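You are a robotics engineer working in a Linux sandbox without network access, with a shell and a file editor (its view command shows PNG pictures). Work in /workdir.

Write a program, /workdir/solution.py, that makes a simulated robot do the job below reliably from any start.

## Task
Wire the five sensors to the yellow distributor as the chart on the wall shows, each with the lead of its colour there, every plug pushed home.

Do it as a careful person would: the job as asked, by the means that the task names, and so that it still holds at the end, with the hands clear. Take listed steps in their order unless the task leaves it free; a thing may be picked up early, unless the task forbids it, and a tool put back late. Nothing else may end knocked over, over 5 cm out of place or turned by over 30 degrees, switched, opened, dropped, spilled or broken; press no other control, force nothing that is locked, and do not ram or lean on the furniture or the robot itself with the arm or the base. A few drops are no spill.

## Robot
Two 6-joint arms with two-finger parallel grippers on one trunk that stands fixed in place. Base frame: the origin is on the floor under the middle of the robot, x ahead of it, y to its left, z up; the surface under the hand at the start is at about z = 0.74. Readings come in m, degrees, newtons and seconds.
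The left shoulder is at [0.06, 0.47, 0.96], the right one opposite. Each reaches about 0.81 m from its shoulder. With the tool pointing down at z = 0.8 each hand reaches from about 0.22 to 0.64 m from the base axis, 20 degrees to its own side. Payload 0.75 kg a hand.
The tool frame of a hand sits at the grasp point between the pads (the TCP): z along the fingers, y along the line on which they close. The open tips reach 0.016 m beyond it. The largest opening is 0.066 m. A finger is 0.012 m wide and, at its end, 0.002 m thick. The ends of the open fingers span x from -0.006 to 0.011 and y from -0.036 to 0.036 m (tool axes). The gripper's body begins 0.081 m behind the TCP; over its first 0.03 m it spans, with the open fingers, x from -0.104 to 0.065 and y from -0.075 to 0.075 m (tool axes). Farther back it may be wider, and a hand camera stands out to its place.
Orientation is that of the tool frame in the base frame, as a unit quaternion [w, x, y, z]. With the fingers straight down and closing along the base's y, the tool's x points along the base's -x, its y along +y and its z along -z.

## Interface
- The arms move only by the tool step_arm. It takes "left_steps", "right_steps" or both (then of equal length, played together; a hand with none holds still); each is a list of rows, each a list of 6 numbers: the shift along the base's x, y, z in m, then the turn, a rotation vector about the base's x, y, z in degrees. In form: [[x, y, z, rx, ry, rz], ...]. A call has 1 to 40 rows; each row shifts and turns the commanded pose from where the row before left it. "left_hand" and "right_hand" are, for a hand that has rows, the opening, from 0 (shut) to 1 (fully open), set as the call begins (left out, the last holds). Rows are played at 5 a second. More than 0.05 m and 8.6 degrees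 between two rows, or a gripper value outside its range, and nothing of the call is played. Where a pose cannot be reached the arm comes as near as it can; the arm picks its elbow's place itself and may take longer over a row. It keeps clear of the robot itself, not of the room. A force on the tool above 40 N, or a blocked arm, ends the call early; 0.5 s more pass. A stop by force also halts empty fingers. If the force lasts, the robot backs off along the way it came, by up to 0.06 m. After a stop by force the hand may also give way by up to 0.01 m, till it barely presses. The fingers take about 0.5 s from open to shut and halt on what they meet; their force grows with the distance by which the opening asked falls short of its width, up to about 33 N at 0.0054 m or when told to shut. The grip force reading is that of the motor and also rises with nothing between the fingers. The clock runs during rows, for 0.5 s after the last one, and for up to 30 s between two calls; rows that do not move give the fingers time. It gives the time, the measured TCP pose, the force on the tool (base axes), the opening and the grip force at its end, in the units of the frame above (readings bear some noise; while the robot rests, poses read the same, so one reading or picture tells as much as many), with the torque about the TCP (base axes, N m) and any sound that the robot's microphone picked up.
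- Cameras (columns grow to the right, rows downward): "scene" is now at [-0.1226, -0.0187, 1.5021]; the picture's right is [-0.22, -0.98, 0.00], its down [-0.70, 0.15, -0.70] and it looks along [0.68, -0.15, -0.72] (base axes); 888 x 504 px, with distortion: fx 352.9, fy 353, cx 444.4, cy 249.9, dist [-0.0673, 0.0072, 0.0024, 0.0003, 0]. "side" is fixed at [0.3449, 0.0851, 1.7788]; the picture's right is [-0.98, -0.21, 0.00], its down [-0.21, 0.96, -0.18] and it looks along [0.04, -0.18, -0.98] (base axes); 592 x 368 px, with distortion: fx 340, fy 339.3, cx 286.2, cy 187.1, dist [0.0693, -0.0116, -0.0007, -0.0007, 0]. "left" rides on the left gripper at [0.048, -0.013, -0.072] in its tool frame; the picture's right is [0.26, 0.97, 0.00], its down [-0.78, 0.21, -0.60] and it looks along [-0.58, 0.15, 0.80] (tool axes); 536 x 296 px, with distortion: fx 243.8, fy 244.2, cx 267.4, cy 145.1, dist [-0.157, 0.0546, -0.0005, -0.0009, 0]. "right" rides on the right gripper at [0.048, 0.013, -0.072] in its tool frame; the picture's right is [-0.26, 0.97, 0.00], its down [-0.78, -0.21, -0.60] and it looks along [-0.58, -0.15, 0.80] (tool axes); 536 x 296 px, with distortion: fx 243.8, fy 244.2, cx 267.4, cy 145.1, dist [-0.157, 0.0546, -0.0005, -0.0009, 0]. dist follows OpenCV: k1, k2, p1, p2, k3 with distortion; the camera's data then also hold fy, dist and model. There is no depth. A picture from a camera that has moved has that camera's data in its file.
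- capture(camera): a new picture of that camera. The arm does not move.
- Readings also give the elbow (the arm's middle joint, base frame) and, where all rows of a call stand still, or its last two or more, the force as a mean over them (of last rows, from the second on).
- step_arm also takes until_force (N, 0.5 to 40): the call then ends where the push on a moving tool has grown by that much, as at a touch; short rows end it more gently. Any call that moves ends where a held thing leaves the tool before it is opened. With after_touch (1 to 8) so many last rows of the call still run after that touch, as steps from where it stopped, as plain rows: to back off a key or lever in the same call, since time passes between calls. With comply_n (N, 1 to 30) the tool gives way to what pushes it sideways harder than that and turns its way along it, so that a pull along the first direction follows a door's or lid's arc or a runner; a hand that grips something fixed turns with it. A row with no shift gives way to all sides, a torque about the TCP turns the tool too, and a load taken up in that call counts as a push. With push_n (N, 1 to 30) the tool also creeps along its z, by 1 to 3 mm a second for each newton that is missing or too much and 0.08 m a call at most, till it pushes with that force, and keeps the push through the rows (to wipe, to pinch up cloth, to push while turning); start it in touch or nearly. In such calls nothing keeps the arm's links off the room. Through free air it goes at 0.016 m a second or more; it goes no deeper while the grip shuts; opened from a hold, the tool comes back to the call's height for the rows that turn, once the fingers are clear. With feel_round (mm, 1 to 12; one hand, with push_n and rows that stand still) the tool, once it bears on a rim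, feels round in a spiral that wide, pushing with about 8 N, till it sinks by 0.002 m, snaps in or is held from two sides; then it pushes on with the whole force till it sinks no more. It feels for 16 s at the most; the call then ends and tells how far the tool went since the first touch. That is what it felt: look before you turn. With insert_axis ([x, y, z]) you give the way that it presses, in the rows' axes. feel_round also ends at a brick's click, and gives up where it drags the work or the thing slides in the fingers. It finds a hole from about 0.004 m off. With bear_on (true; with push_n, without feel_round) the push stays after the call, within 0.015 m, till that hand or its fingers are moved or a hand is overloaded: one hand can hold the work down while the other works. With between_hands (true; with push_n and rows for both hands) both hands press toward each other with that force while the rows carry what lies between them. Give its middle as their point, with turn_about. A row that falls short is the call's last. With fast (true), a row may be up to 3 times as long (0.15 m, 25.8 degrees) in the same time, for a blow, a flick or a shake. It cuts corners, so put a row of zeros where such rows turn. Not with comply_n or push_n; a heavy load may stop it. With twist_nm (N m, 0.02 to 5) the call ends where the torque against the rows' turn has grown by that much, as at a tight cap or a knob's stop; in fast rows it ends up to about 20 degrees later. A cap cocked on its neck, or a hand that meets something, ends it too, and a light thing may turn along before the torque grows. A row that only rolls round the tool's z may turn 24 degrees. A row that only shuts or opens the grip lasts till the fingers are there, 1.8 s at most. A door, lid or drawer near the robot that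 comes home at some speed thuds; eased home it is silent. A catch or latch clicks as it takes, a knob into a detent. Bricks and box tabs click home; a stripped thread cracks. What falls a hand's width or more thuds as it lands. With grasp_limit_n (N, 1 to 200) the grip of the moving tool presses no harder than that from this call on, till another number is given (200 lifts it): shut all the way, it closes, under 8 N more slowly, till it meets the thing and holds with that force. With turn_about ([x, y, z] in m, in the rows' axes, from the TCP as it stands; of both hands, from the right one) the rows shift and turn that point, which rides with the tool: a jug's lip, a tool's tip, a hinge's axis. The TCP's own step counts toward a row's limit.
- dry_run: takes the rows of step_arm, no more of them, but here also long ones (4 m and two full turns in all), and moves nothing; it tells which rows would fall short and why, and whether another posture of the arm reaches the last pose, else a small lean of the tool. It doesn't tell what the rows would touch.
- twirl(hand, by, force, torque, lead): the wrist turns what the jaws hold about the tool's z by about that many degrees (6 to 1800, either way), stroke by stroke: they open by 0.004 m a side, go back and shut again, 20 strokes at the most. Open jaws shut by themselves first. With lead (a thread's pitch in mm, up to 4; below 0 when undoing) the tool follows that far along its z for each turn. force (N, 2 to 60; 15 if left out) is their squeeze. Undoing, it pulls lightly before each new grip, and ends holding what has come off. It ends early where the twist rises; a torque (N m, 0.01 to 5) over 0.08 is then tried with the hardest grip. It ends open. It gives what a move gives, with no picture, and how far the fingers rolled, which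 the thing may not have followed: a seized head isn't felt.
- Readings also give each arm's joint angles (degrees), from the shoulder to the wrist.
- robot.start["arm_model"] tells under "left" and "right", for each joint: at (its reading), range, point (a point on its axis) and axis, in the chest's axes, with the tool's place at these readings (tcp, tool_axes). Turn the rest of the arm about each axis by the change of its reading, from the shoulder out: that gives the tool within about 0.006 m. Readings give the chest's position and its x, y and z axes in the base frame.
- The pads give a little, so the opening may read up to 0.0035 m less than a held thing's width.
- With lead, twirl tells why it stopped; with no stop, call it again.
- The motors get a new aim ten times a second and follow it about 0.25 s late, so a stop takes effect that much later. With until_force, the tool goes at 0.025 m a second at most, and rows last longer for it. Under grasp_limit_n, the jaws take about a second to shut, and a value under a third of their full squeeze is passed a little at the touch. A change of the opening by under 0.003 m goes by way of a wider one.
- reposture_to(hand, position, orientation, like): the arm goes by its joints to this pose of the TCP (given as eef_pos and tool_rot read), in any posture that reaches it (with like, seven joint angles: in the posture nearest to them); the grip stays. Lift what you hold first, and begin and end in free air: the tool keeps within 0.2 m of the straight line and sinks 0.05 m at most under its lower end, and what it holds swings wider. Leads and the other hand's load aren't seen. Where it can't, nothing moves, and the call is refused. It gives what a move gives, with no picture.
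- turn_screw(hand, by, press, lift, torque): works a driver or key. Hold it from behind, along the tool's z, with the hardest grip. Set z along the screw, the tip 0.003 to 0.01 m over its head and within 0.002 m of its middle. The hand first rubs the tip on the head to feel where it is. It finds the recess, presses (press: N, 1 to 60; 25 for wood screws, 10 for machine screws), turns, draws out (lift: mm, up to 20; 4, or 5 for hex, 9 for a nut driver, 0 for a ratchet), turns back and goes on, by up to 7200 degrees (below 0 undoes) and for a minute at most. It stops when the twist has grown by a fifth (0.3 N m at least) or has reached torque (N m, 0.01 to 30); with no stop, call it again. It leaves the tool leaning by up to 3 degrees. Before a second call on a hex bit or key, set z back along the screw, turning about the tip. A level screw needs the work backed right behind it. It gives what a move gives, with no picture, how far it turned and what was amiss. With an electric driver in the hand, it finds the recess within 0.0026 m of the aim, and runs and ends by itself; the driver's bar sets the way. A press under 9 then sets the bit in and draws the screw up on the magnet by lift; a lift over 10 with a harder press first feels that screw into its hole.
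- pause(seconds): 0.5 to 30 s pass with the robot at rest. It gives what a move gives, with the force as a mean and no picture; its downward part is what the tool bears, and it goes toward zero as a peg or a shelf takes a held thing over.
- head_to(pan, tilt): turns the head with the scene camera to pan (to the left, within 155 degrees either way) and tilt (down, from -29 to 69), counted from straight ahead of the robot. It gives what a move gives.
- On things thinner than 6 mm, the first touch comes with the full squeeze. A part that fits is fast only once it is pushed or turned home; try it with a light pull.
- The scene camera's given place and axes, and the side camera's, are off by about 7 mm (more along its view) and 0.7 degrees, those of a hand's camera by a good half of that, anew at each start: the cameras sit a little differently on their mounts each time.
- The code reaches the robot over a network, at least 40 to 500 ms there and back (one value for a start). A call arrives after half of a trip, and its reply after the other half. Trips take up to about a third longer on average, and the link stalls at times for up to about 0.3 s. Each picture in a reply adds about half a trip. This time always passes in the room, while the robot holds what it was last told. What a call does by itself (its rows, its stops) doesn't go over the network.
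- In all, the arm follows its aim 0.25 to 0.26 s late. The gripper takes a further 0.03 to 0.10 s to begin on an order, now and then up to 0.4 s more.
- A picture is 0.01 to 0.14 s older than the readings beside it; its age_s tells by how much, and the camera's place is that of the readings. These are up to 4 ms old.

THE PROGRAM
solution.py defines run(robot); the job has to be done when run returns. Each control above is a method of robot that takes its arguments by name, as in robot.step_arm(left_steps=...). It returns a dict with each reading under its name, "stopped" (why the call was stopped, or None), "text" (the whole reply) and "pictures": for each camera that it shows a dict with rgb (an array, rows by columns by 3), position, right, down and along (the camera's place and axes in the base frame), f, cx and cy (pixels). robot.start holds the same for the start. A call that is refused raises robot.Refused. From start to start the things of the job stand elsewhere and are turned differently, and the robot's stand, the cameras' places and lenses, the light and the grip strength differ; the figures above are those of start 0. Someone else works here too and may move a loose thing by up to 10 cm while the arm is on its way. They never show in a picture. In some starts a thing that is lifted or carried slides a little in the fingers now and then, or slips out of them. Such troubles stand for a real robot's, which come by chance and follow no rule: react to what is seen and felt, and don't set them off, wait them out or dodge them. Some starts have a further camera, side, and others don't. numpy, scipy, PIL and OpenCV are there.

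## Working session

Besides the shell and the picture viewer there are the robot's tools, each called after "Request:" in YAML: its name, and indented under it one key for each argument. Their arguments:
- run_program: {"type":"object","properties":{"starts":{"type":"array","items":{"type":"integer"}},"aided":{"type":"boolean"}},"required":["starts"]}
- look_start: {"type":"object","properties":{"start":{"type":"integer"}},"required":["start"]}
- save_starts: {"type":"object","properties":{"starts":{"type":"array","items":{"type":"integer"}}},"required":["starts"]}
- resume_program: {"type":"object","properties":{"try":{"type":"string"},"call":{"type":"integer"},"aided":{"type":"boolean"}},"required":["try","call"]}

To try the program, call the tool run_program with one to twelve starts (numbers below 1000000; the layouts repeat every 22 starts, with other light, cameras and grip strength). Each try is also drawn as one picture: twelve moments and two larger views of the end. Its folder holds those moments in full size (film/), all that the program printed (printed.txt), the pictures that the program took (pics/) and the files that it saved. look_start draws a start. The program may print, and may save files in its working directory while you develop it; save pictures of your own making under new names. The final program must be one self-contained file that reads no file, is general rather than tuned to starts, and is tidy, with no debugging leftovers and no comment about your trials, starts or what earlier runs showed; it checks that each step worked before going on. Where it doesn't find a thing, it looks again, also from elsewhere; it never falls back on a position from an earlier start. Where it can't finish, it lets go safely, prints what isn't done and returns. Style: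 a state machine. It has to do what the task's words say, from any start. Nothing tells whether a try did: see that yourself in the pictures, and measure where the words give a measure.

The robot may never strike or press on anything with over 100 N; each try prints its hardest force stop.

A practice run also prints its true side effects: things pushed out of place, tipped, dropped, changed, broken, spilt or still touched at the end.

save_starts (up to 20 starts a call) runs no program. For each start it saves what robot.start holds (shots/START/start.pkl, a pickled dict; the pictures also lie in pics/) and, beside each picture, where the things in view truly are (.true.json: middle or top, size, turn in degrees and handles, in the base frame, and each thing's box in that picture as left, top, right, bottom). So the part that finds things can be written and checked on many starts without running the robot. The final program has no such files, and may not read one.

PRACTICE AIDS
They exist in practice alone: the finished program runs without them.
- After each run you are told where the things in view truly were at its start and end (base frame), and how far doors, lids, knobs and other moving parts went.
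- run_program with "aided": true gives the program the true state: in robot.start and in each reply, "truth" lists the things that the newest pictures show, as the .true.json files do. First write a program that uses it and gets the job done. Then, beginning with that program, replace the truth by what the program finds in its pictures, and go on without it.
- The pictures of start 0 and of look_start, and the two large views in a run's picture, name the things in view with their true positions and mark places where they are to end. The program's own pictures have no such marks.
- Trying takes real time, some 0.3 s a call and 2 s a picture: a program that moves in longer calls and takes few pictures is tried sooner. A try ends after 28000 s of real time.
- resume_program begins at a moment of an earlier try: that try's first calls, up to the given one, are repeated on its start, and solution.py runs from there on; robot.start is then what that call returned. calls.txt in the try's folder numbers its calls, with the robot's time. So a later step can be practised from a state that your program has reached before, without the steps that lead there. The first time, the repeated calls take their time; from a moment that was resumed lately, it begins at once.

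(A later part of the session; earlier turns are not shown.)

```bash
cd /workdir && cut -c1-210 runs/010_start1/log.txt | grep -v "== plan\|== take\|near \[" | head -250
```

```text
[0 0] == survey None None 
[4 8] == calibrate None None 
[48 110] [ 0.324 -0.087 0. 0.003] [7, 7] 14
[48 110] == choose None None wall 75 cpu 4
[50 111] options [('yellow', 6, 3.5), ('yellow', 2, 2.38), ('blue', 7, 3.43), ('blue', 0, 3.41), ('orange', 8, 1.9), ('orange', 4, 2.77), ('grey', 9, 3.58), ('grey', 1, 3.49), ('black', 10, 3.29), ('black', 5, 
[50 111] == find grey 9 
[52 116] seen [ 0.243 -0.323] [(([ 0.217, -0.35 ]), 0.62), (([ 0.245, -0.312]), 0.55), (([ 0.225, -0.358]), 0.33), (([ 0.255, -0.317]), 0.31)]
[52 116] take right [42. 0.] False Plug(([ 0.226, -0.297, 0.745]), ([-0.786, 0.618, -0.01 ]), score=0.898) carry
[59 128] grip error [ 0.096 -0.296 -5.147] 4.451 1.692
[60 131] width 0.011
[60 131] == carry grey 9 
[60 131] carry -10.0 1.0 [ 61.263 -6.601 -13.323 -108.973 -0.302 113.647]
[60 131] landing Plug(([ 0.276, -0.345, 0.746]), ([-0.242, -0.97 , 0. ]), score=2.177)
[63 147] == insert grey 9 
[64 147] hover [23.903 1.376 24.207] [0.772 0.002 0.635] 1.497 -10.0 1.0
[66 150] low look [-0.682 0.6 -0.286] [ 0 1 2 3 4 9 10]
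[67 152]  depth [ 0.291 -0.138 4.06 ] [-2.1, -3.4, 2.8]
[68 154]  depth [1.964 0.892 0.548] [0.0, -1.4, 0.4]
[69 172]  > the right went: [0.000, -0.002, -0.000]
[69 172]  depth [ 3.08 -1.354 -0.428] [-0.6, -4.9, 11.5]
[71 174] hover [23.595 1.687 22.357] [0.802 0.024 0.597] 1.410 -10.0 0.690
[74 178] low look [-0.716 0.953 -0.33 ] [ 0 1 2 3 4 9 10]
[76 183]  depth [ 0.005 -0.237 4.687] [-1.8, -3.7, 2.5]
[77 184]  depth [ 0.977 -0.004 1.077] [-1.1, -1.0, 0.1]
[78 202]  > the right went: [0.000, -0.002, -0.001]
[78 202]  depth [ 1.437 -1.999 -0.182] [-2.3, -1.7, 12.3]
[80 204] hover [23.688 1.983 21.019] [0.766 0.031 0.642] 1.375 -10.0 1.0
[83 209] low look [-0.751 0.737 -0.445] [ 0 1 2 3 4 9 10]
[85 213]  depth [-0.148 0.171 4.473] [-1.8, -4.1, 2.7]
[86 215]  depth [1.012 0.426 1.355] [-0.4, -1.3, 0.3]
[87 232]  > the right went: [0.000, -0.002, -0.000]
[87 232]  depth [ 1.262 -1.391 0.661] [-5.9, -3.4, 15.6]
[89 234] hover [22.224 2.098 24.094] [0.773 0.044 0.633] 1.380 -10.0 1.0
[92 239] low look [-0.599 0.485 -0.028] [ 0 1 2 3 4 9 10]
[94 243]  depth [-0.259 -0.482 4.21 ] [-2.0, -4.6, 2.0]
[95 245]  depth [ 1.128 0.183 -0.79 ] [-1.2, -1.3, 1.1]
[96 263]  > the right went: [-0.000, -0.002, -0.001]
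[96 263]  depth [ 1.59 -1.568 -1.937] [-0.4, 7.6, 10.5]
[97 280]  > the right went: [-0.000, 0.0, -0.000]
[98 282] Setback: the grey plug doesn't go in.
[98 282] == recover grey 9 
[104 301] == calibrate grey 9 
[104 301] [ 0.324 -0.087 0. 0.003] [7, 7] 14
[104 301] == choose grey 9 wall 308 cpu 9
[106 302] options [('yellow', 6, 3.49), ('yellow', 2, 2.36), ('blue', 7, 3.41), ('blue', 0, 3.41), ('orange', 8, 1.89), ('orange', 4, 2.76), ('grey', 9, 2.89), ('grey', 1, 2.88), ('black', 10, 3.3), ('black', 5
[106 302] == find yellow 6 
[108 308] seen [ 0.375 -0.323] [(([ 0.377, -0.317]), 0.8), (([ 0.381, -0.271]), 0.78), (([ 0.534, -0.284]), 0.24), (([ 0.536, -0.313]), 0.22)]
[108 308] take right [25.21 0. ] False Plug(([ 0.355, -0.316, 0.746]), ([-0.998, 0.051, -0.022]), score=0.927) reseat
[115 320] grip error [ 0.573 0.087 -3.894] 0.157 -3.559
[116 322] width 0.010
[116 322] == reseat yellow 6 
[116 322] reseat at Plug(([ 0.322, -0.38 , 0.746]), ([-0.94 , -0.342, 0. ]), score=0.531)
[122 334] grip error [ 0.745 2.224 -0.733] 16.613 0.547
[123 336] width 0.011
[123 336] == carry yellow 6 
[123 336] carry 25.0 1.0 [ 55.187 -7.987 -3.838 -68.529 -44.316 102.613]
[123 336] landing Plug(([0.435, 0.133, 0.746]), ([0.766, 0.643, 0. ]), score=1.789)
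[126 353] == insert yellow 6 
[127 353] hover [26.056 1.194 26.674] [0.795 0.007 0.607] 1.488 25.0 0.755
[131 359] low look [-0.751 -0.047 -0.905] [0 1 2 3 6 7]
[135 368]  depth [ 0.092 -0.213 4.055] [-1.5, -5.0, 2.3]
[136 370]  depth [ 0.28 0.796 -0.547] [-0.4, -1.5, -0.4]
[137 382]  > the right went: [-0.002, -0.003, -0.006] | stopped in row 3 (right): it sank and bears again, or is held from two sides
[137 382]  depth [-1.328 -1.392 -7.357] [-0.9, 1.2, 0.3]
[138 388]  > the right went: [0.000, 0.000, -0.004] | heard: snap | stopped in row 3 (right): it sank and bears again, or is held from two sides
[138 388]  depth [ -0.682 -0.49 -11.366] [-1.0, -1.6, 0.4]
[138 388] == release yellow 6 
[141 393]  truth [([0.455, 0.155, 0.746], 168.0, 90), ([0.319, 0.038, 0.795], -64.0, 1)]
[141 393] == find yellow 2 
[144 401] seen [0.416 0.118] [(([0.458, 0.157]), 0.69), (([0.442, 0.084]), 0.22), (([0.458, 0.142]), 0.15), (([ 0.38 , -0.024]), 0.13)]
[144 401] take left [25.21 0. ] False Plug(([0.463, 0.179, 0.746]), ([ 0.232, 0.973, -0.019]), score=0.817) reseat
[151 415] grip error [-0.19 -0.067 -6.106] 0.840 -0.418
[152 418] width 0.010
[152 418] == reseat yellow 2 
[152 418] reseat at Plug(([0.474, 0.145, 0.746]), ([0.966, 0.259, 0. ]), score=0.305)
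[159 433] grip error [ 3.214 -2.16 -3.525] 27.080 0.091
[160 436]  > stops so far: 1, the hardest at 40 N | stopped in row 5 (left): the force on the tool passed its limit at 40 N (the readings are from after the stop)
[160 436] Setback: the left hand met something.
[160 436] == recover yellow 2 
[161 437]  > stops so far: 1, the hardest at 40 N
[162 439]  > stops so far: 1, the hardest at 40 N
[163 445]  > stops so far: 1, the hardest at 40 N
[164 447]  > stops so far: 1, the hardest at 40 N
[165 449]  > stops so far: 1, the hardest at 40 N
[166 451]  > stops so far: 1, the hardest at 40 N
[166 451] == calibrate yellow 2 
[166 451] [ 0.324 -0.087 0. 0.003] [7, 7] 14
[166 451] == choose yellow 2 wall 479 cpu 16
[168 452] options [('yellow', 2, 5.34), ('blue', 7, 3.39), ('blue', 0, 3.39), ('orange', 8, 1.91), ('orange', 4, 3.44), ('grey', 9, 2.9), ('grey', 1, 2.85), ('black', 10, 3.33), ('black', 5, 2.63)]
[168 452] == find yellow 2 
[169 458]  > stops so far: 1, the hardest at 40 N
[170 458] seen [0.43 0.145] [(([0.443, 0.158]), 0.77), (([0.407, 0.081]), 0.22), (([0.438, 0.141]), 0.15)]
[170 458] take left [42. 0.] False Plug(([0.453, 0.177, 0.746]), ([ 0.467, 0.884, -0.014]), score=0.888) carry
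[171 463]  > stops so far: 1, the hardest at 40 N
[173 466]  > stops so far: 1, the hardest at 40 N
[174 468]  > stops so far: 1, the hardest at 40 N
[175 470]  > stops so far: 1, the hardest at 40 N
[178 474] grip error [-6.571 -6.666 -4.567] 5.161 2.559
[179 477]  > stops so far: 1, the hardest at 40 N
[180 478]  > stops so far: 1, the hardest at 40 N
[181 480]  > stops so far: 1, the hardest at 40 N
[182 482]  > stops so far: 1, the hardest at 40 N
[184 484] grip error [-2.744 -8.189 6.988] 1.638 1.352
[185 486]  > stops so far: 1, the hardest at 40 N
[186 488]  > stops so far: 1, the hardest at 40 N
[187 490]  > stops so far: 1, the hardest at 40 N
[188 492]  > stops so far: 1, the hardest at 40 N
[191 496] grip error [-1.219 -3.035 -3.337] 1.121 3.234
[192 498]  > stops so far: 1, the hardest at 40 N
[192 498] width 0.010
[192 498] == carry yellow 2 
[192 498] carry -25.0 0.540 [ -8.215 -7.572 4.073 27.106 -47.327 -135.378]
[193 506]  > stops so far: 1, the hardest at 40 N
[193 506] == insert yellow 2 
[194 506] hover [22.376 -0.729 28.276] [ 0.746 -0.029 0.666] 1.449 -25.0 0.530
[195 509]  > stops so far: 1, the hardest at 40 N
[196 511]  > stops so far: 1, the hardest at 40 N
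[197 513]  > stops so far: 1, the hardest at 40 N
[198 515]  > stops so far: 1, the hardest at 40 N
[199 515] low look [ 0.177 0.913 -0.447] [0 1 2 3 4 5]
[200 518]  > stops so far: 1, the hardest at 40 N
[201 520]  > stops so far: 1, the hardest at 40 N
[202 522]  > stops so far: 1, the hardest at 40 N
[202 522]  depth [-0.139 0.453 3.38 ] [-4.7, 8.8, 3.7]
[203 523]  depth [ 0.838 -1.159 1.113] [0.3, -1.6, -0.4]
[204 542]  > the left went: [0.004, -0.001, -0.006] | stops so far: 1, the hardest at 40 N
[204 542]  depth [ 6.806 -4.281 -5.485] [-3.3, 4.5, 10.1]
[205 543]  > stops so far: 1, the hardest at 40 N
[206 543] hover [20.542 -0.569 22.187] [ 0.882 -0.005 0.471] 1.311 -14.999 0.089
[207 547]  > stops so far: 1, the hardest at 40 N
[208 549]  > stops so far: 1, the hardest at 40 N
[209 549] low look [-0.195 0.438 -0.441] [0 1 2 3]
[210 551]  > stops so far: 1, the hardest at 40 N
[211 553]  > stops so far: 1, the hardest at 40 N
[212 555]  > stops so far: 1, the hardest at 40 N
[213 557]  > stops so far: 1, the hardest at 40 N
[213 557]  depth [-3.042 0.103 1.535] [-2.5, 5.4, 2.1]
[214 559]  depth [-2.628 -0.253 -1.269] [0.3, -0.4, 0.5]
[215 567]  > the left went: [0.002, 0.000, -0.007] | heard: snap | stops so far: 1, the hardest at 40 N | stopped in row 3 (left): it sank and bears again, or is held from two sides
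[215 567]  depth [ 0.095 -0.631 -10.771] [-1.6, 2.0, 1.8]
[215 567]  depth [ 0.095 -0.631 -10.771] [-1.6, 2.0, 1.8]
[215 567] == release yellow 2 
[216 569]  > stops so far: 1, the hardest at 40 N
[217 571]  > stops so far: 1, the hardest at 40 N
[218 573]  > stops so far: 1, the hardest at 40 N
[218 573]  truth [([0.435, -0.075, 0.786], -150.0, 2), ([0.319, 0.038, 0.796], -65.0, 1)]
[218 573] == choose yellow 2 wall 662 cpu 20
[219 578]  > stops so far: 1, the hardest at 40 N
[221 579] options [('blue', 7, 3.41), ('blue', 0, 3.4), ('orange', 8, 1.68), ('orange', 4, 2.62), ('grey', 9, 2.89), ('grey', 1, 2.88), ('black', 10, 3.32), ('black', 5, 2.62)]
[221 579] == find blue 7 
[222 585]  > stops so far: 1, the hardest at 40 N
[223 585] seen [0.295 0.209] [(([0.301, 0.201]), 0.86), (([0.303, 0.247]), 0.82), (([0.447, 0.195]), 0.22), (([0.462, 0.213]), 0.22)]
[223 585] take left [42. 0.] False Plug(([0.279, 0.249, 0.747]), ([-0.998, 0.054, 0.009]), score=0.913) carry
[224 588]  > stops so far: 1, the hardest at 40 N
[226 591]  > stops so far: 1, the hardest at 40 N
[229 594] grip error [0.481 0.427 0.132] 0.775 -6.184
[230 597]  > stops so far: 1, the hardest at 40 N
[230 597] width 0.010
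[230 597] == carry blue 7 
[230 597] carry -5.0 0.946 [-44.56 -3.952 -13.869 68.913 -25.33 -81.058]
[230 597] landing Plug(([0.436, 0.142, 0.746]), ([0.559, 0.829, 0. ]), score=2.019)
[231 604]  > stops so far: 1, the hardest at 40 N
[232 607]  > stops so far: 1, the hardest at 40 N
[233 611]  > stops so far: 1, the hardest at 40 N
[233 611] == insert blue 7 
[234 611] hover [24.29 -0.012 24.213] [0.794 0.001 0.608] 1.363 -5.0 0.354
[235 614]  > stops so far: 1, the hardest at 40 N
[236 614] low look [ 0.731 -0.365 -0.921] [3 4 5 7]
[237 617]  > stops so far: 1, the hardest at 40 N
[237 617]  depth [0.051 0.465 3.931] [-0.4, 6.6, 3.5]
[238 619]  depth [ 0.154 -1.047 0.717] [-0.2, 1.9, 0.3]
[239 634]  > the left went: [-0.002, 0.001, -0.005] | stops so far: 1, the hardest at 40 N | stopped in row 3 (left): it sank and bears again, or is held from two sides
[239 634]  depth [-1.645 0.56 -5.647] [-0.3, 0.5, 0.0]
[240 641]  > left hand out of reach, : row 3 (row 3: the arm would meet the robot's body; short by 0.0 m and 0.0 degrees) | the left went: [-0.000, -0.000, -0.004] | heard: snap | stops so far: 1, the hardest a
[240 641]  depth [ -2.295 0.256 -10.047] [-1.5, 0.6, 1.2]
[240 641] == release blue 7 
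[241 643]  > stops so far: 1, the hardest at 40 N
[242 645]  > left hand out of reach, : row 4 (row 4: the arm would meet the robot's body; short by 0.006 m and 0.0 degrees) | stops so far: 1, the hardest at 40 N
[243 646]  > stops so far: 1, the hardest at 40 N
[243 646]  truth [([0.32, -0.026, 0.789], -98.0, 2), ([0.454, 0.102, 0.748], -25.0, 82)]
[243 646] == find blue 0 
[244 652]  > stops so far: 1, the hardest at 40 N
[245 652] seen [0.422 0.122] [(([0.456, 0.105]), 0.82), (([0.454, 0.085]), 0.48), (([0.445, 0.077]), 0.35)]
[245 652] take left [5.157 0. ] False Plug(([0.464, 0.126, 0.746]), ([ 0.311, 0.95 , -0.021]), score=0.891) reseat
[246 660]  > stops so far: 1, the hardest at 40 N
[248 663]  > stops so far: 1, the hardest at 40 N
[249 665]  > stops so far: 1, the hardest at 40 N
[252 669] grip error [ 0.533 2.055 -5.443] 0.040 -8.672
[253 672]  > stops so far: 1, the hardest at 40 N
[253 672] width 0.011
[253 672] == reseat blue 0 
[253 672] reseat at Plug(([0.474, 0.109, 0.746]), ([1., 0., 0.]), score=-0.288)
[254 677]  > stops so far: 1, the hardest at 40 N
[255 679]  > stops so far: 1, the hardest at 40 N
[256 681]  > stops so far: 1, the hardest at 40 N
[258 685]  > stops so far: 1, the hardest at 40 N
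[261 689] grip error [-6.367 -1.779 -4.164] 9.550 1.841
[262 692]  > stops so far: 1, the hardest at 40 N
[263 694]  > stops so far: 1, the hardest at 40 N
[266 697] Setback: the blue plug is not where it was expected.
[266 697] == recover blue 0 
[267 700]  > stops so far: 1, the hardest at 40 N
[268 702]  > stops so far: 1, the hardest at 40 N
[269 708]  > stops so far: 1, the hardest at 40 N
[270 710]  > stops so far: 1, the hardest at 40 N
[271 712]  > stops so far: 1, the hardest at 40 N
[272 714]  > stops so far: 1, the hardest at 40 N
[272 714] == calibrate blue 0 
[272 714] [ 0.324 -0.087 0. 0.003] [7, 7] 14
[272 714] == choose blue 0 wall 790 cpu 25
[274 715] options [('blue', 0, 5.34), ('orange', 8, 1.61), ('orange', 4, 2.63), ('grey', 9, 2.91), ('grey', 1, 2.86), ('black', 10, 3.33), ('black', 5, 2.62)]
[274 715] == find blue 0 
[275 721]  > stops so far: 1, the hardest at 40 N
[276 721] seen [0.407 0.081] [(([0.426, 0.141]), 0.68), (([0.41 , 0.085]), 0.49), (([0.414, 0.074]), 0.38), (([0.411, 0.096]), 0.23)]
[276 721] take left [42. 0.] False Plug(([0.436, 0.161, 0.746]), ([ 0.417, 0.909, -0.002]), score=0.879) carry
[277 725]  > stops so far: 1, the hardest at 40 N
[279 728]  > stops so far: 1, the hardest at 40 N
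[280 730]  > stops so far: 1, the hardest at 40 N
[281 732]  > stops so far: 1, the hardest at 40 N
[282 734]  > stops so far: 1, the hardest at 40 N
[285 738] grip error [-2.318 2.714 -4.335] 2.433 1.588
[286 740]  > stops so far: 1, the hardest at 40 N
[286 740] width 0.010
[286 740] == carry blue 0 
[286 740] carry -14.999 0.726 [ -6.444 -22.714 33.09 35.975 -56.81 -141.918]
[287 748]  > stops so far: 1, the hardest at 40 N
[287 748] == insert blue 0 
[288 748] hover [23.498 -0.016 23.863] [ 0.75 -0.015 0.662] 1.498 -14.999 0.776
[289 751]  > stops so far: 1, the hardest at 40 N
[290 753]  > stops so far: 1, the hardest at 40 N
[291 755]  > stops so far: 1, the hardest at 40 N
[292 755] low look [-0.171 0.34 -0.681] [0 1 2 3]
[293 758]  > stops so far: 1, the hardest at 40 N
[293 758]  depth [ 0.432 -0.027 4.325] [-3.8, 7.9, 3.7]
[294 760]  depth [ 1.712 -1.395 0.662] [1.2, -2.4, 0.2]
[295 775]  > the left went: [-0.002, 0.002, -0.005] | stops so far: 1, the hardest at 40 N | stopped in row 3 (left): it sank and bears again, or is held from two sides
[295 775]  depth [-0.366 0.257 -5.257] [-1.9, 1.9, -0.6]
[296 790]  > the left went: [-0.001, 0.000, -0.004] | heard: snap | stops so far: 1, the hardest at 40 N | stopped in row 3 (left): it sank and bears again, or is held from two sides
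[296 790]  depth [-1.83 0.542 -9.994] [-1.4, 3.6, 0.4]
[296 790] == release blue 0 
[297 792]  > stops so far: 1, the hardest at 40 N
[298 794]  > stops so far: 1, the hardest at 40 N
[299 796]  > stops so far: 1, the hardest at 40 N
[299 796]  truth [([0.319, -0.026, 0.789], -98.0, 1), ([0.435, -0.011, 0.786], 30.0, 3)]
[299 796] == choose blue 0 wall 902 cpu 27
[300 800]  > stops so far: 1, the hardest at 40 N
[302 802] options [('orange', 8, 1.72), ('orange', 4, 3.42), ('grey', 9, 0.04), ('grey', 1, 1.78), ('black', 10, 3.32), ('black', 5, 2.62)]
[302 802] == find orange 4 
[303 808]  > stops so far: 1, the hardest at 40 N
[304 808] seen [0.255 0.036] [(([0.223, 0.064]), 0.8), (([0.211, 0.018]), 0.73), (([0.282, 0.078]), 0.48), (([0.273, 0.06 ]), 0.46)]
```

```bash
cd /workdir; ls; ls src dev; wc -l src/*.py
```

```text
build.py
dev
montage.py
pics
runs
shots
solution.py
src
start0
tmp
dev:
__pycache__
ba.py
devrun.py
exp1.py
fitm.py
geo.py
kin.py
lg.sh
lib.py
main.py
obs.py
rec.py
replay.py
t_plan.py
t_scene.py

src:
1_geometry.py
2_survey.py
3_plugs.py
4_motion.py
5_skills.py
6_plan.py
7_job.py
  225 src/1_geometry.py
  225 src/2_survey.py
  189 src/3_plugs.py
  341 src/4_motion.py
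  230 src/5_skills.py
  135 src/6_plan.py
  307 src/7_job.py
 1652 total
```

```bash
cd /workdir; cat src/4_motion.py
```

```text
# ---------------------------------------------------------------- moving

def box_distance(points, boxes):
    """Distance from each point to the nearest of the boxes (low, high); negative inside."""
    nearest = np.full(points.shape[:-1], np.inf)
    for low, high in boxes:
        outside = np.maximum(np.array(low) - points, points - np.array(high))
        nearest = np.minimum(nearest, length(np.maximum(outside, 0)) + np.minimum(outside.max(-1), 0))
    return nearest


class Room:
    """What lies round the arms and what they have to keep clear of."""

    STAND = ((-1, -1, 0), (0.186, 1, 0.837))
    PLATE = ((-0.05, -0.162, TABLE_Z - 0.1), (0.146, 0.162, 0.749))

    def __init__(self, calibration, table_low, table_high):
        """The table's corners are counted from the panel."""
        self.calibration = calibration
        self.low, self.high = table_low, table_high
        self.plugged = {}

    def socket(self, socket):
        return self.calibration.from_panel(SOCKETS[socket])

    def table_corners(self):
        panel = self.calibration.values[:2]
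        return np.array([0.16, panel[1] + self.low[1] - 0.05]), panel + self.high + [0, 0.02]

    def fittings(self):
        """Boxes round the distributor, the sensors and the standing plugs, counted from the panel."""
        boxes = [((0.086, -0.104, TABLE_Z), (0.133, 0.104, SOCKETS[0, 2]))]
        boxes += [((-0.026, y - 0.018, TABLE_Z), (0.017, y + 0.018, z)) for _, y, z in SOCKETS[SENSORS]]
        return boxes + [(SOCKETS[k] - [0.006, 0.006, 0.02], SOCKETS[k] + [0.006, 0.006, 0.038]) for k in self.plugged]

    def distance(self, points):
        wall = self.high[0]
        walls = [((wall, -2, 0), (2, 2, 3)), ((wall - 0.02, -2, 1.08), (2, 2, 3)),
                 ((-2, -2, 0), (2, self.low[1] - 0.03, 0.83)), ((wall - 0.2, -2, 0), (2, self.low[1] - 0.05, 1.05))]
        near_panel = box_distance(self.calibration.to_panel(points), walls + self.fittings() + [self.PLATE])
        return np.minimum(np.minimum(near_panel, box_distance(points, [self.STAND])), points[..., 2] - TABLE_Z + 0.004)

    def off_plate(self, points):
        """Level distance from the panel's plate; negative over it."""
        return box_distance(self.calibration.to_panel(points) * [1, 1, 0] + (TABLE_Z - 0.05) * UP, [self.PLATE])

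    def table_space(self, points):
        """Distance from points on the table to its edges, the robot's stand and the panel."""
        local = self.calibration.to_panel(points)
        return np.min([points[..., 0] - self.STAND[1][0], self.high[0] - local[..., 0], self.high[1] - local[..., 1],
                       local[..., 1] - self.low[1], self.off_plate(points)], axis=0)

    def clearance(self, side, joints, opening):
        """Free space round the hand and forearm at each of these postures."""
        joints = np.nan_to_num(joints)
        centres, radii = arm_spheres(side, joints, opening)
        # The robot shuns its own stand by its readings, whatever their errors.
        as_read = arm_spheres(side, joints - self.calibration.joint_errors(side, joints), opening)[0]
        return (np.minimum(self.distance(centres), box_distance(as_read, [self.STAND])) - radii).min(-1)

    def plugs_in(self, view, colour, low, high):
        """The plugs of this colour that the picture shows lying within the rectangle, the likeliest first."""
        for box in self.fittings() + [((-0.05, -0.162, TABLE_Z), self.PLATE[1])] * (colour == "grey"):
            view.hide(self.calibration.from_panel(grid(*np.transpose(box))))
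        table_low, table_high = self.table_corners()
        plugs = lying_plugs(view, colour, np.maximum(low[:2], table_low), np.minimum(high[:2], table_high))
        return [self.resting(view, plug) for plug in plugs]

    def traces(self, view, colour):
        """Where a picture from afar suggests plugs of this colour, or failing that its cable."""
        low, high = self.table_corners()
        low = np.array([0.24, low[1]])
        plugs = self.plugs_in(view, colour, low, high)
        points = level_grid(low + [0.01, 0.08], high - [0.015, 0.05], LYING_Z, 0.002)
        amount = cv2.GaussianBlur(view.sample(points, surface_layers(view)[colour] * view.visible), (0, 0), 15)
        densest = points.reshape(-1, 3)[amount.argmax()]
        return [plug.at(GRIP_STATION) for plug in plugs[:2] if plug.score > 0.3] + [densest]

    def resting(self, view, plug):
        """Lifts the ends of a plug, taken to lie on the table, along the lines of sight where the plate is there."""
        ends = np.array([plug.at(0.012), plug.at(0.034)])
        lifted = ends + (view.position - ends) * (self.PLATE[1][2] - TABLE_Z) / (view.position[2] - LYING_Z)
        front, rear = np.where(self.off_plate(lifted)[:, None] < 0, lifted, ends)
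        return Plug(front + 0.012 * unit(front - rear), unit(front - rear), plug.score)


class Arm:
    """One arm.  Poses and joint angles given to it and by it are true ones, corrected by the calibration."""

    def __init__(self, cell, side):
        self.cell, self.side = cell, side
        self.holding = False
        self.anchor = None

    def read(self, name):
        return self.cell.readings[f"{self.side}_{name}"]

    def read_joints(self):
        sign = -1 if self.side == "left" else 1
        return np.radians(np.delete(self.read("joint angles"), 2) * [sign, 1, 1, sign, 1, sign])

    def errors(self, joints):
        return self.cell.calibration.joint_errors(self.side, joints)

    def joints(self):
        return self.read_joints() + self.errors(self.read_joints())

    def pose(self):
        tcp, axes, _ = forward(self.side, self.joints())
        return tcp + self.read("eef_pos") - forward(self.side, self.read_joints())[0], axes

    def play(self, rows, opening=None, **options):
        """Plays rows; tells whether they were stopped."""
        if opening is not None:
            options[f"{self.side}_hand"] = opening / FULL_OPENING
        parts = np.maximum(length(rows[:, :3]) / 0.048, length(rows[:, 3:]) / 8.4).astype(int) + 1
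        rows = np.repeat(rows / parts[:, None], parts, axis=0)
        for first in range(0, len(rows), 40):
            options[f"{self.side}_steps"] = rows[first:first + 40].tolist()
            stopped = self.cell.call("step_arm", **options)["stopped"]
            if self.holding and self.read("width") < 0.007:
                self.holding = False
                raise Setback(f"the plug slipped out of the {self.side} hand")
            if stopped:
                return True
        return False

    def hold(self, rows, opening=None, **options):
        return self.play(np.zeros((rows, 6)), opening, **options)

    def shift(self, offset, stride=0.02, **options):
        count = int(length(offset) / stride) + 1
        return self.play(np.tile(np.concatenate([offset / count, np.zeros(3)]), (count, 1)), **options)

    def rows(self, way, stride=0.035):
        return rows_along(self.side, way - self.errors(way), stride)

    def follow(self, way, stride=0.035, **options):
        if self.play(self.rows(way, stride), **options):
            raise Setback(f"the {self.side} arm was stopped on its way")

    def touch_down(self, reach):
        """Goes down till the hand, or what it holds, bears on something twice at the same height."""
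        for _ in range(4):
            height = self.pose()[0][2]
            if self.shift(-reach * UP, stride=0.004, until_force=5) and height - self.pose()[0][2] < 0.002:
                return
            reach = 0.012
        raise Setback(f"the {self.side} hand found nothing to rest on")

    def raised(self, joints, height, back=0.0):
        """The posture with the TCP as far toward this height, and back toward the robot, as the arm gets it."""
        tcp, axes, _ = forward(self.side, joints)
        trials = inverse(self.side, tcp + np.linspace(1, 0, 6)[:, None] * [-back, 0, max(height - tcp[2], 0)], axes)
        usable = (joint_room(trials) > -0.15) & (np.abs(trials - joints).max(-1) < 1.5)
        return trials[usable.argmax()] if usable.any() else joints

    def detours(self, start, goal, floor):
        """Postures to go through so that the hand rises to the floor's height before it crosses, plain ones first."""
        for height, back in grid([floor, floor + 0.05, floor - 0.04], [0.0, 0.05]):
            first, last = self.raised(start, height, back), self.raised(goal, height, back)
            yield first, last
            yield first, self.raised(sweep(self.side, first, last, 3)[1], height + 0.03, 0.05), last
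        random = np.random.default_rng(0)
        for scatter in np.linspace(0.1, 0.6, 120):
            first, last = (self.raised(joints, floor - random.uniform(0, 0.1), random.uniform(-0.03, 0.08))
                           for joints in (start, goal))
            middle = first + random.uniform(0.2, 0.8) * (last - first) + scatter * random.standard_normal(6)
            if joint_room(middle) > 0 and forward(self.side, middle)[0][2] > floor - 0.06:
                yield first, middle, last

    def route(self, goal, floor, start=None):
        """A free way to the goal, on which a lead that is plugged in at the anchor stays slack."""
        if not np.isfinite(goal).all():
            raise Setback(f"the pose is out of the {self.side} arm's reach")
        start = self.joints() if start is None else start
        width, room = self.read("width"), self.cell.room
        at_ends = room.clearance(self.side, np.array([start, goal]), width)
        for stops in self.detours(start, goal, floor):
            stops = (start, *stops, goal)
            way = np.concatenate([sweep(self.side, a, b, 30) for a, b in zip(stops, stops[1:])])
            tcp = forward(self.side, way)[0]
            spans = np.zeros(2) if self.anchor is None else length(tcp - self.anchor)
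            needed = np.min([ends - 0.003 + 0.1 * length(tcp - tcp[k]) for k, ends in zip((0, -1), at_ends)], axis=0)
            if (spans.max() < max(spans[0], spans[-1], 0.24) + 0.012
                    and (room.clearance(self.side, way, width) > np.minimum(needed, 0.012)).all()):
                return way
        raise Setback(f"there is no free way for the {self.side} arm")

    def travel(self, goal, floor=0.92, stride=0.035, **options):
        """Goes to a posture by a free way; after a stop it tries once more, slowly."""
        if self.play(self.rows(self.route(goal, floor), stride), **options):
            self.follow(self.route(goal, floor), stride / 2, **options)

    def rest_joints(self):
        return inverse(self.side, np.array([0.3, SHOULDER[self.side][1], 1.03]), tool_axes(0.0, 0.0))

    def rest(self):
        if np.abs(self.joints() - self.rest_joints()).max() > 0.1:
            self.travel(self.rest_joints())

    def settle(self, tcp, axes, tolerance, **options):
        """Comes down on a pose closely.

        Friction leaves each joint behind its aim, but always by the same amount when it arrives from the same side.
        So the arm backs up and comes down again with its aim corrected, until it is there.
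        """
        goal = inverse(self.side, tcp, axes)
        rise = inverse(self.side, tcp + 0.012 * UP, axes) - goal
        if not np.isfinite(rise).all() or np.abs(goal - self.joints()).max() > 1.2:
            raise Setback(f"the pose is out of the {self.side} arm's reach")
        above = goal + np.copysign(np.maximum(np.abs(rise), np.radians([0.9, 0.6, 0.8, 1.5, 1.5, 1.5])), rise)
        for attempt in range(4):
            here, turn = self.pose()
            if attempt and length(here - tcp) < tolerance and np.abs(turn - axes).max() < 0.02:
                break
            now = self.joints()
            stops = np.concatenate([np.linspace(now, above, int(length(tcp - here) / 0.015) + 2),
                                    np.linspace(above, goal, 4)[1:]])
            rows = rows_between(*forward(self.side, stops - self.errors(stops))[:2])
            rows[0, :3] -= here - forward(self.side, now)[0]
            if self.play(np.concatenate([rows, np.zeros((1, 6))]), **options):
                raise Setback(f"the {self.side} hand met something")

    def mount(self, view):
        """Where the readings put the camera of this picture, in the tool's axes."""
        tcp, axes, _ = forward(self.side, self.read_joints())
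        return (view.position - tcp) @ axes, axes.T @ view.axes

    def look(self):
        """A picture from the hand's camera, with the camera's true place."""
        view = View(self.cell.call("capture", camera=self.side)["pictures"][self.side])
        view.mount = self.mount(view)
        view.position, view.axes = self.cell.calibration.camera(self.side, self.read_joints(), view.mount)
        hide_fingers(view, *self.pose(), self.read("width"))
        return view

    def viewpoints(self, target, distances, tilts, aim):
        """Free postures from which the camera sees the target along the aim (tool axes): joints, tilts, distances."""
        options = grid(np.radians(np.arange(-180, 180, 15)), np.radians(tilts), distances)
        axes = tool_axes(options[:, 0], options[:, 1])
        mirror = np.array([1, -1 if self.side == "left" else 1, 1])
        in_tool = mirror * ([0.048, 0.013, -0.072] + options[:, 2:] * unit(np.array(aim)))
        tcp = target - turned(axes, in_tool)
        joints = inverse(self.side, tcp, axes)
        usable = np.flatnonzero((joint_room(joints) > 0.02) & (tcp[:, 2] > TABLE_Z + 0.05))
        usable = usable[self.cell.room.clearance(self.side, joints[usable], FULL_OPENING) > 0.025]
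        return joints[usable], options[usable, 1], options[usable, 2]


class Cell:
    """The robot with what it knows of its surroundings."""

    def __init__(self, robot):
        self.robot = robot
        self.readings = robot.start
        self.arms = {side: Arm(self, side) for side in SIDES}
        self.calibration = Calibration(np.zeros(2), 0.0)
        self.room = None
        self.sounds = []

    def call(self, name, **arguments):
        try:
            reply = getattr(self.robot, name)(**arguments)
        except self.robot.Refused as refusal:
            raise Setback(f"{name} was refused: {refusal}") from refusal
        if "left_eef_pos" in reply:
            self.readings = reply
        self.sounds += [sound for sound in ("snap", "pop") if sound in str(reply.get("heard"))]
        return reply

    def use(self, arm):
        """Gets the other arm out of the way."""
        for other in self.arms.values():
            if other is not arm:
                other.rest()

    def scene(self, pan, tilt):
        """A picture from the head, moved by the error with which the head first saw the panel."""
        self.call("head_to", pan=pan, tilt=tilt)
        view = View(self.call("capture", camera="scene")["pictures"]["scene"])
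        view.position[:2] += (self.calibration.values - self.calibration.guess)[:2]
        return view

    def look_at(self, spot, tilt=-0.4):
        """A picture of the spot from the hand that gets there most easily with about this tilt, or None."""
        options = []
        for arm in self.arms.values():
            joints, tilts, distances = arm.viewpoints(spot, [0.22, 0.27], range(-40, 41, 16), (-0.44, -0.13, 0.89))
            costs = 2 * np.abs(tilts - tilt) + 0.4 * length(joints - arm.joints()) - 2 * distances
            options += zip(costs, [arm] * len(costs), joints)
        if not options:
            return None
        _, arm, joints = min(options, key=lambda option: option[0])
        self.use(arm)
        arm.travel(joints, opening=FULL_OPENING)
        return arm.look()

    def survey(self):
        """Finds the panel and the table; gives the wiring on the chart."""
        for arm in self.arms.values():
            arm.follow(sweep(arm.side, arm.joints(), arm.rest_joints()), opening=FULL_OPENING)
        for pan, tilt in ((-6, 46), (-6, 36), (10, 50), (-22, 50), (0, 58)):
            view = self.scene(pan, tilt)
            distributor = find_distributor(view)
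            if distributor is None:
                continue
            middle, along = distributor
            yaw = np.arctan2(-along[0], along[1])
            panel_at = middle - 0.1 * heading(yaw)
            low, high = find_table(view, panel_at)
            wiring = read_chart(view, high[0], panel_at[1])
            if wiring:
                self.calibration = Calibration(panel_at, yaw)
                self.room = Room(self.calibration, low - panel_at[:2], high - panel_at[:2])
                return wiring
        raise Setback("the distributor or the chart can't be seen")

    def calibrate(self, arm):
        """Looks at the sockets from postures that differ as much as they can, until enough pictures agree."""
        middle = self.calibration.from_panel(np.array([0.055, 0.0, 0.775]))
        joints, tilts, _ = arm.viewpoints(middle, [0.19, 0.24, 0.3], [-35, -15, 5, 20, 35, 50], (-0.36, -0.1, 0.93))
        chosen = [np.argmin(np.abs(tilts) + 0.2 * length(joints - arm.joints()))]
        weighted = joints * [1.5, 1.5, 1.5, 1, 1.5, 0.6]
        while len(chosen) < min(14, len(joints)):
            chosen.append(length(weighted[:, None] - weighted[chosen]).min(1).argmax())
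        for batch in (chosen[:1], chosen[1:8], chosen[8:]):
            while batch and self.calibration.agreeing(arm.side) < 7:
                nearest = min(batch, key=lambda k: length(joints[k] - arm.joints()))
                batch.remove(nearest)
                arm.travel(joints[nearest], floor=0.88)
                arm.hold(1)
                view = arm.look()
                rings = find_rings(view, self.calibration.from_panel(SOCKETS))
                self.calibration.add(Sighting(arm.side, arm.read_joints(), view.mount, rings))
        arm.rest()
        if self.calibration.agreeing(arm.side) < 5:
            raise Setback(f"the {arm.side} camera doesn't find the sockets")
```

```bash
cd /workdir; cat src/5_skills.py
```

```text
# ---------------------------------------------------------------- handling plugs

SLANT = np.radians(42)
FINGER_END = np.array([0.0, 0.0, 0.016])
GRIP_OPENING = 0.026
CAGE_OPENING = 0.019
SEAT_DEPTH = 0.01
DOWNWARD = [0, 0, -1]


@dataclass
class Grip:
    """A way to take a lying plug: the fingers lean toward its tip; the camera is on the tip's side unless flipped."""
    arm: Arm
    lean: float = SLANT
    flipped: bool = False
    skew: float = 0.0

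    def pose(self, plugs):
        yaw = np.arctan2(plugs.direction[..., 1], plugs.direction[..., 0]) + self.skew
        axes = tool_axes(yaw, self.lean) if self.flipped else tool_axes(yaw + np.pi, -self.lean)
        finger_end = plugs.at(GRIP_STATION) + 0.006 * (abs(np.sin(self.lean)) - 1) * UP
        return finger_end - axes @ FINGER_END, axes

    def joints(self, plugs, height=0.0):
        tcp, axes = self.pose(plugs)
        return inverse(self.arm.side, tcp + height * UP, axes)

    def ease(self, plugs):
        """How comfortably the arm can grip there and lift again, up to 1; negative where it can't."""
        joints = np.stack([self.joints(plugs), self.joints(plugs, 0.05)])
        ease = np.array(np.minimum(joint_room(joints).min(0) / 0.25, 1))
        reached = ease > -0.5
        space = self.arm.cell.room.clearance(self.arm.side, joints[:, reached], GRIP_OPENING).min(0)
        ease[reached] = np.minimum(ease[reached], (space - 0.001) / 0.008)
        return ease.clip(-1, 1)

    def squared(self):
        return replace(self, skew=0.0)

    def aim(self):
        """Where a plug that lies flat is in the tool's axes when the fingers are about to shut."""
        plug = Plug(np.zeros(3), heading(0.0))
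        return plug.to_tool(*self.squared().pose(plug))

    def hold(self):
        """Where the plug is held: the squeeze draws it a little deeper between the fingers."""
        aim = self.aim()
        return Plug(aim.tip + 0.005 * (UP @ self.squared().pose(Plug(np.zeros(3), heading(0.0)))[1]), aim.direction)


def upright_axes(held, azimuth):
    """Tool axes, facing the azimuth, in which the held plug points straight down."""
    axes = tool_axes(0.0, np.arctan2(held.direction[0], held.direction[2]))
    roll = Rotation.from_rotvec(np.cross(axes @ held.direction, -UP)).as_matrix()
    return rot_z(azimuth) @ roll @ axes


def insertion_options(arm, held, socket):
    """Azimuths from which the arm could push the held plug into the socket, and the ease of each."""
    room = arm.cell.room
    azimuths = np.radians(np.arange(-130, 131, 5))
    axes = upright_axes(held, azimuths)
    seated = room.socket(socket) - SEAT_DEPTH * UP - axes @ held.tip
    joints = inverse(arm.side, np.stack([seated, seated + 0.04 * UP, seated - 0.05 * axes[..., 2]]), axes)
    space = room.clearance(arm.side, joints[0], 0.016)
    return azimuths, np.minimum(np.minimum(joint_room(joints).min(0) / 0.35, (space + 0.003) / 0.016), 1)


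def plug_near(cell, view, colour, expected, within):
    """The plug of this colour that the picture shows near the expected one."""
    middle = expected.at(GRIP_STATION)
    found = cell.room.plugs_in(view, colour, middle - within - 0.025, middle + within + 0.025)
    guesses = [expected] + [plug for plug in found[:2] if length(plug.at(GRIP_STATION) - middle) < within]
    plugs = [fit_lying(view, guess) for guess in guesses]
    layers = surface_layers(view)
    tints = [colour_score(view, layers, colour, plug.tip[None], plug.direction[None])[0] for plug in plugs]
    print("near", [(round(float(plug.score), 2), round(float(tint), 2)) for plug, tint in zip(plugs, tints)])
    best = np.argmax([plug.score + 2 * tint for plug, tint in zip(plugs, tints)])
    if tints[best] < 0.15:
        raise Setback(f"the {colour} plug is not where it was expected")
    return plugs[best]


def approach_plug(grip, colour, plug):
    """Brings the open fingers just over the plug, guided by the hand's camera; gives the plug as seen last."""
    arm = grip.arm
    for _ in range(3):
        nearby = length((arm.pose()[0] - plug.tip)[:2]) < 0.07
        arm.travel(grip.joints(plug, 0.03), floor=0.79 if nearby else 0.91, opening=0.042)
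        before, plug = plug, plug_near(arm.cell, arm.look(), colour, plug, 0.06)
        if grip.ease(plug) < -0.4:
            raise Setback(f"the {colour} plug lies awkwardly for this grip")
        if length(plug.tip - before.tip) < 0.02:
            break
    tcp, axes = grip.pose(plug)
    arm.settle(tcp + 0.008 * UP, axes, 0.002, opening=GRIP_OPENING)
    return plug


def shut_on_plug(grip, colour, plug):
    """Sets the fingers down beside the plug, checks by sight and shuts them; gives the plug's place in the hand."""
    arm, aim = grip.arm, grip.aim()
    for last in (False, False, True):
        arm.touch_down(0.026)
        plug = plug_near(arm.cell, arm.look(), colour, plug, 0.03)
        seen = plug.to_tool(*arm.pose())
        error = seen.at(GRIP_STATION) - aim.at(GRIP_STATION)
        along, above = error @ aim.direction, -(arm.pose()[1] @ error)[2]
        askew = abs(np.arcsin(seen.direction[1]))
        print("grip error", np.array([along, error[1], above]) * 1e3, np.degrees(askew), np.degrees(plug.direction[2]))
        if last or (abs(along) < 0.003 and abs(error[1]) < 0.005 and above < 0.004 and askew < 0.65):
            break
        tcp, axes = grip.pose(plug)
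        arm.settle(tcp + 0.006 * UP, axes, 0.002)
    arm.hold(4, opening=0.0)
    print("width", arm.read("width"))
    if not 0.009 < arm.read("width") < 0.013:
        raise Setback(f"the fingers missed the {colour} plug")
    arm.holding = True
    direction = unit(seen.direction * [1, 0, 1])
    return Plug(grip.hold().at(GRIP_STATION) + (GRIP_STATION + along) * direction, direction)


def held_plug(arm, held):
    """Where the plug sits in the fingers now, allowing that it has slid or turned since it was held so."""
    view = arm.look()
    tcp, axes = arm.pose()

    def fit(guess, doubt):
        across = np.cross(axes[:, 1], guess.direction)
        return fit_plug(view, guess, [doubt * guess.direction, doubt * across, 0.0007 * axes[:, 1]],
                        [40 * doubt * axes[:, 1], 0.015 * across])

    guess = held.from_tool(tcp, axes)
    fits = [fit(Plug(guess.at(slide), guess.direction), 0.004) for slide in (0.0, -0.007, 0.007)]
    return fit(max(fits, key=lambda plug: plug.score - 10 * length(plug.tip - guess.tip)), 0.002).to_tool(tcp, axes)


def panel_shift(view, sockets):
    """By how much the sockets are seen off their places, and which of them show as empty."""
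    steps = 0.001 * grid(np.arange(-8, 9), np.arange(-8, 9), [0])
    scores = ring_score(view, sockets[:, None] + steps) - 10 * length(steps)
    centres, scores = centre_rings(view, sockets + steps[scores.argmax(1)])
    shown = (scores > 0.45) & (length(sockets - view.position) < 0.34)
    rays = unit(centres - view.position)
    across = np.eye(3) - rays[:, :, None] * rays[:, None]
    errors = 0.003 * length(sockets - view.position)
    shift = np.zeros(3)
    for tolerance in (0.004, 0.0015, 0.0007):
        misses = length(turned(across, centres - sockets - shift))
        weighted = across * (shown / (1 + (misses / tolerance) ** 2) ** 2 / errors ** 2)[:, None, None]
        prior = np.diag(np.array([0.003, 0.003, 0.0015]) ** -2)
        shift = np.linalg.solve(weighted.sum(0) + prior, turned(weighted, centres - sockets).sum(0))
    return shift, shown & (misses < 0.0015)


def line_up(arm, held, axes, socket):
    """The TCP at which the held plug's tip is at the socket's mouth, by a look from just over it."""
    sockets = arm.cell.room.socket(slice(None))
    mouth = sockets[socket] - axes @ held.tip
    for height in (0.009, 0.006):
        arm.settle(mouth + height * UP, axes, 0.002)
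        shift, shown = panel_shift(arm.look(), sockets)
        print("low look", shift * 1e3, np.flatnonzero(shown))
        mouth = sockets[socket] + shift - axes @ held.tip
        if shown[socket]:
            break
    return mouth


def push_home(arm, mouth):
    """Lowers the held plug into the socket, feels for the hole and pushes; tells whether the plug snapped in."""
    sounds, first = arm.cell.sounds, len(arm.cell.sounds)

    def depth():
        offset = mouth - arm.pose()[0]
        print("  depth", -offset * 1e3, arm.read("contact_force"))
        return offset[2] if length(offset[:2]) < 0.007 else -np.inf

    depth()
    arm.shift(-0.016 * UP, stride=0.003, until_force=5)
    if depth() < 0.0025:
        arm.hold(3, push_n=8, feel_round=4, insert_axis=DOWNWARD)
    reached = depth()
    if reached > 0.0015 and ("snap" not in sounds[first:] or reached < SEAT_DEPTH - 0.0005):
        arm.hold(3, push_n=18, feel_round=2, insert_axis=DOWNWARD)
    return sounds[first:][-1:] == ["snap"] and depth() > SEAT_DEPTH / 2


def grip_standing(arm, socket, azimuth):
    """Takes a plug that stands in its socket in the slanted grip; gives its place in the hand, or None."""
    held = Grip(arm).hold()
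    axes = upright_axes(held, azimuth)
    tcp = arm.cell.room.socket(socket) - SEAT_DEPTH * UP - axes @ held.tip
    arm.travel(inverse(arm.side, tcp - 0.05 * axes[:, 2], axes), opening=GRIP_OPENING)
    arm.settle(tcp - 0.012 * axes[:, 2], axes, 0.002)
    arm.shift(tcp - arm.pose()[0], stride=0.004)
    arm.hold(4, opening=0.0)
    arm.holding = 0.009 < arm.read("width") < 0.013
    return held if arm.holding else None


def let_go(arm, retreat):
    arm.holding, arm.anchor = False, None
    arm.hold(3, opening=GRIP_OPENING)
    arm.shift(retreat, stride=0.012)


def lower_onto(grip, place, floor):
    """Takes the held plug to a place on the table and goes down there till it bears."""
    tcp, axes = grip.pose(place)
    grip.arm.travel(grip.joints(place, 0.04), floor=floor, stride=0.025)
    grip.arm.settle(tcp + 0.02 * UP, axes, 0.005)
    grip.arm.shift(-0.034 * UP, stride=0.004, until_force=5)


def trail(arm, start, goal):
    """Lifts a loose lead so that it hangs from the start posture, sets its free plug down and goes on to the goal."""
    tcp, axes, _ = forward(arm.side, start)
    arm.travel(start, floor=tcp[2] + 0.08, stride=0.025)
    arm.hold(6)
    onward = (forward(arm.side, goal)[0] - tcp) * [1, 1, 0]
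    touched = inverse(arm.side, tcp - 0.05 * UP + 0.05 * onward, axes)
    if not np.isfinite(touched).all():
        raise Setback("the way down is out of reach")
    way = arm.route(goal, 0.0, start=touched)
    arm.follow(np.concatenate([sweep(arm.side, arm.joints(), touched), way]), stride=0.018)
```

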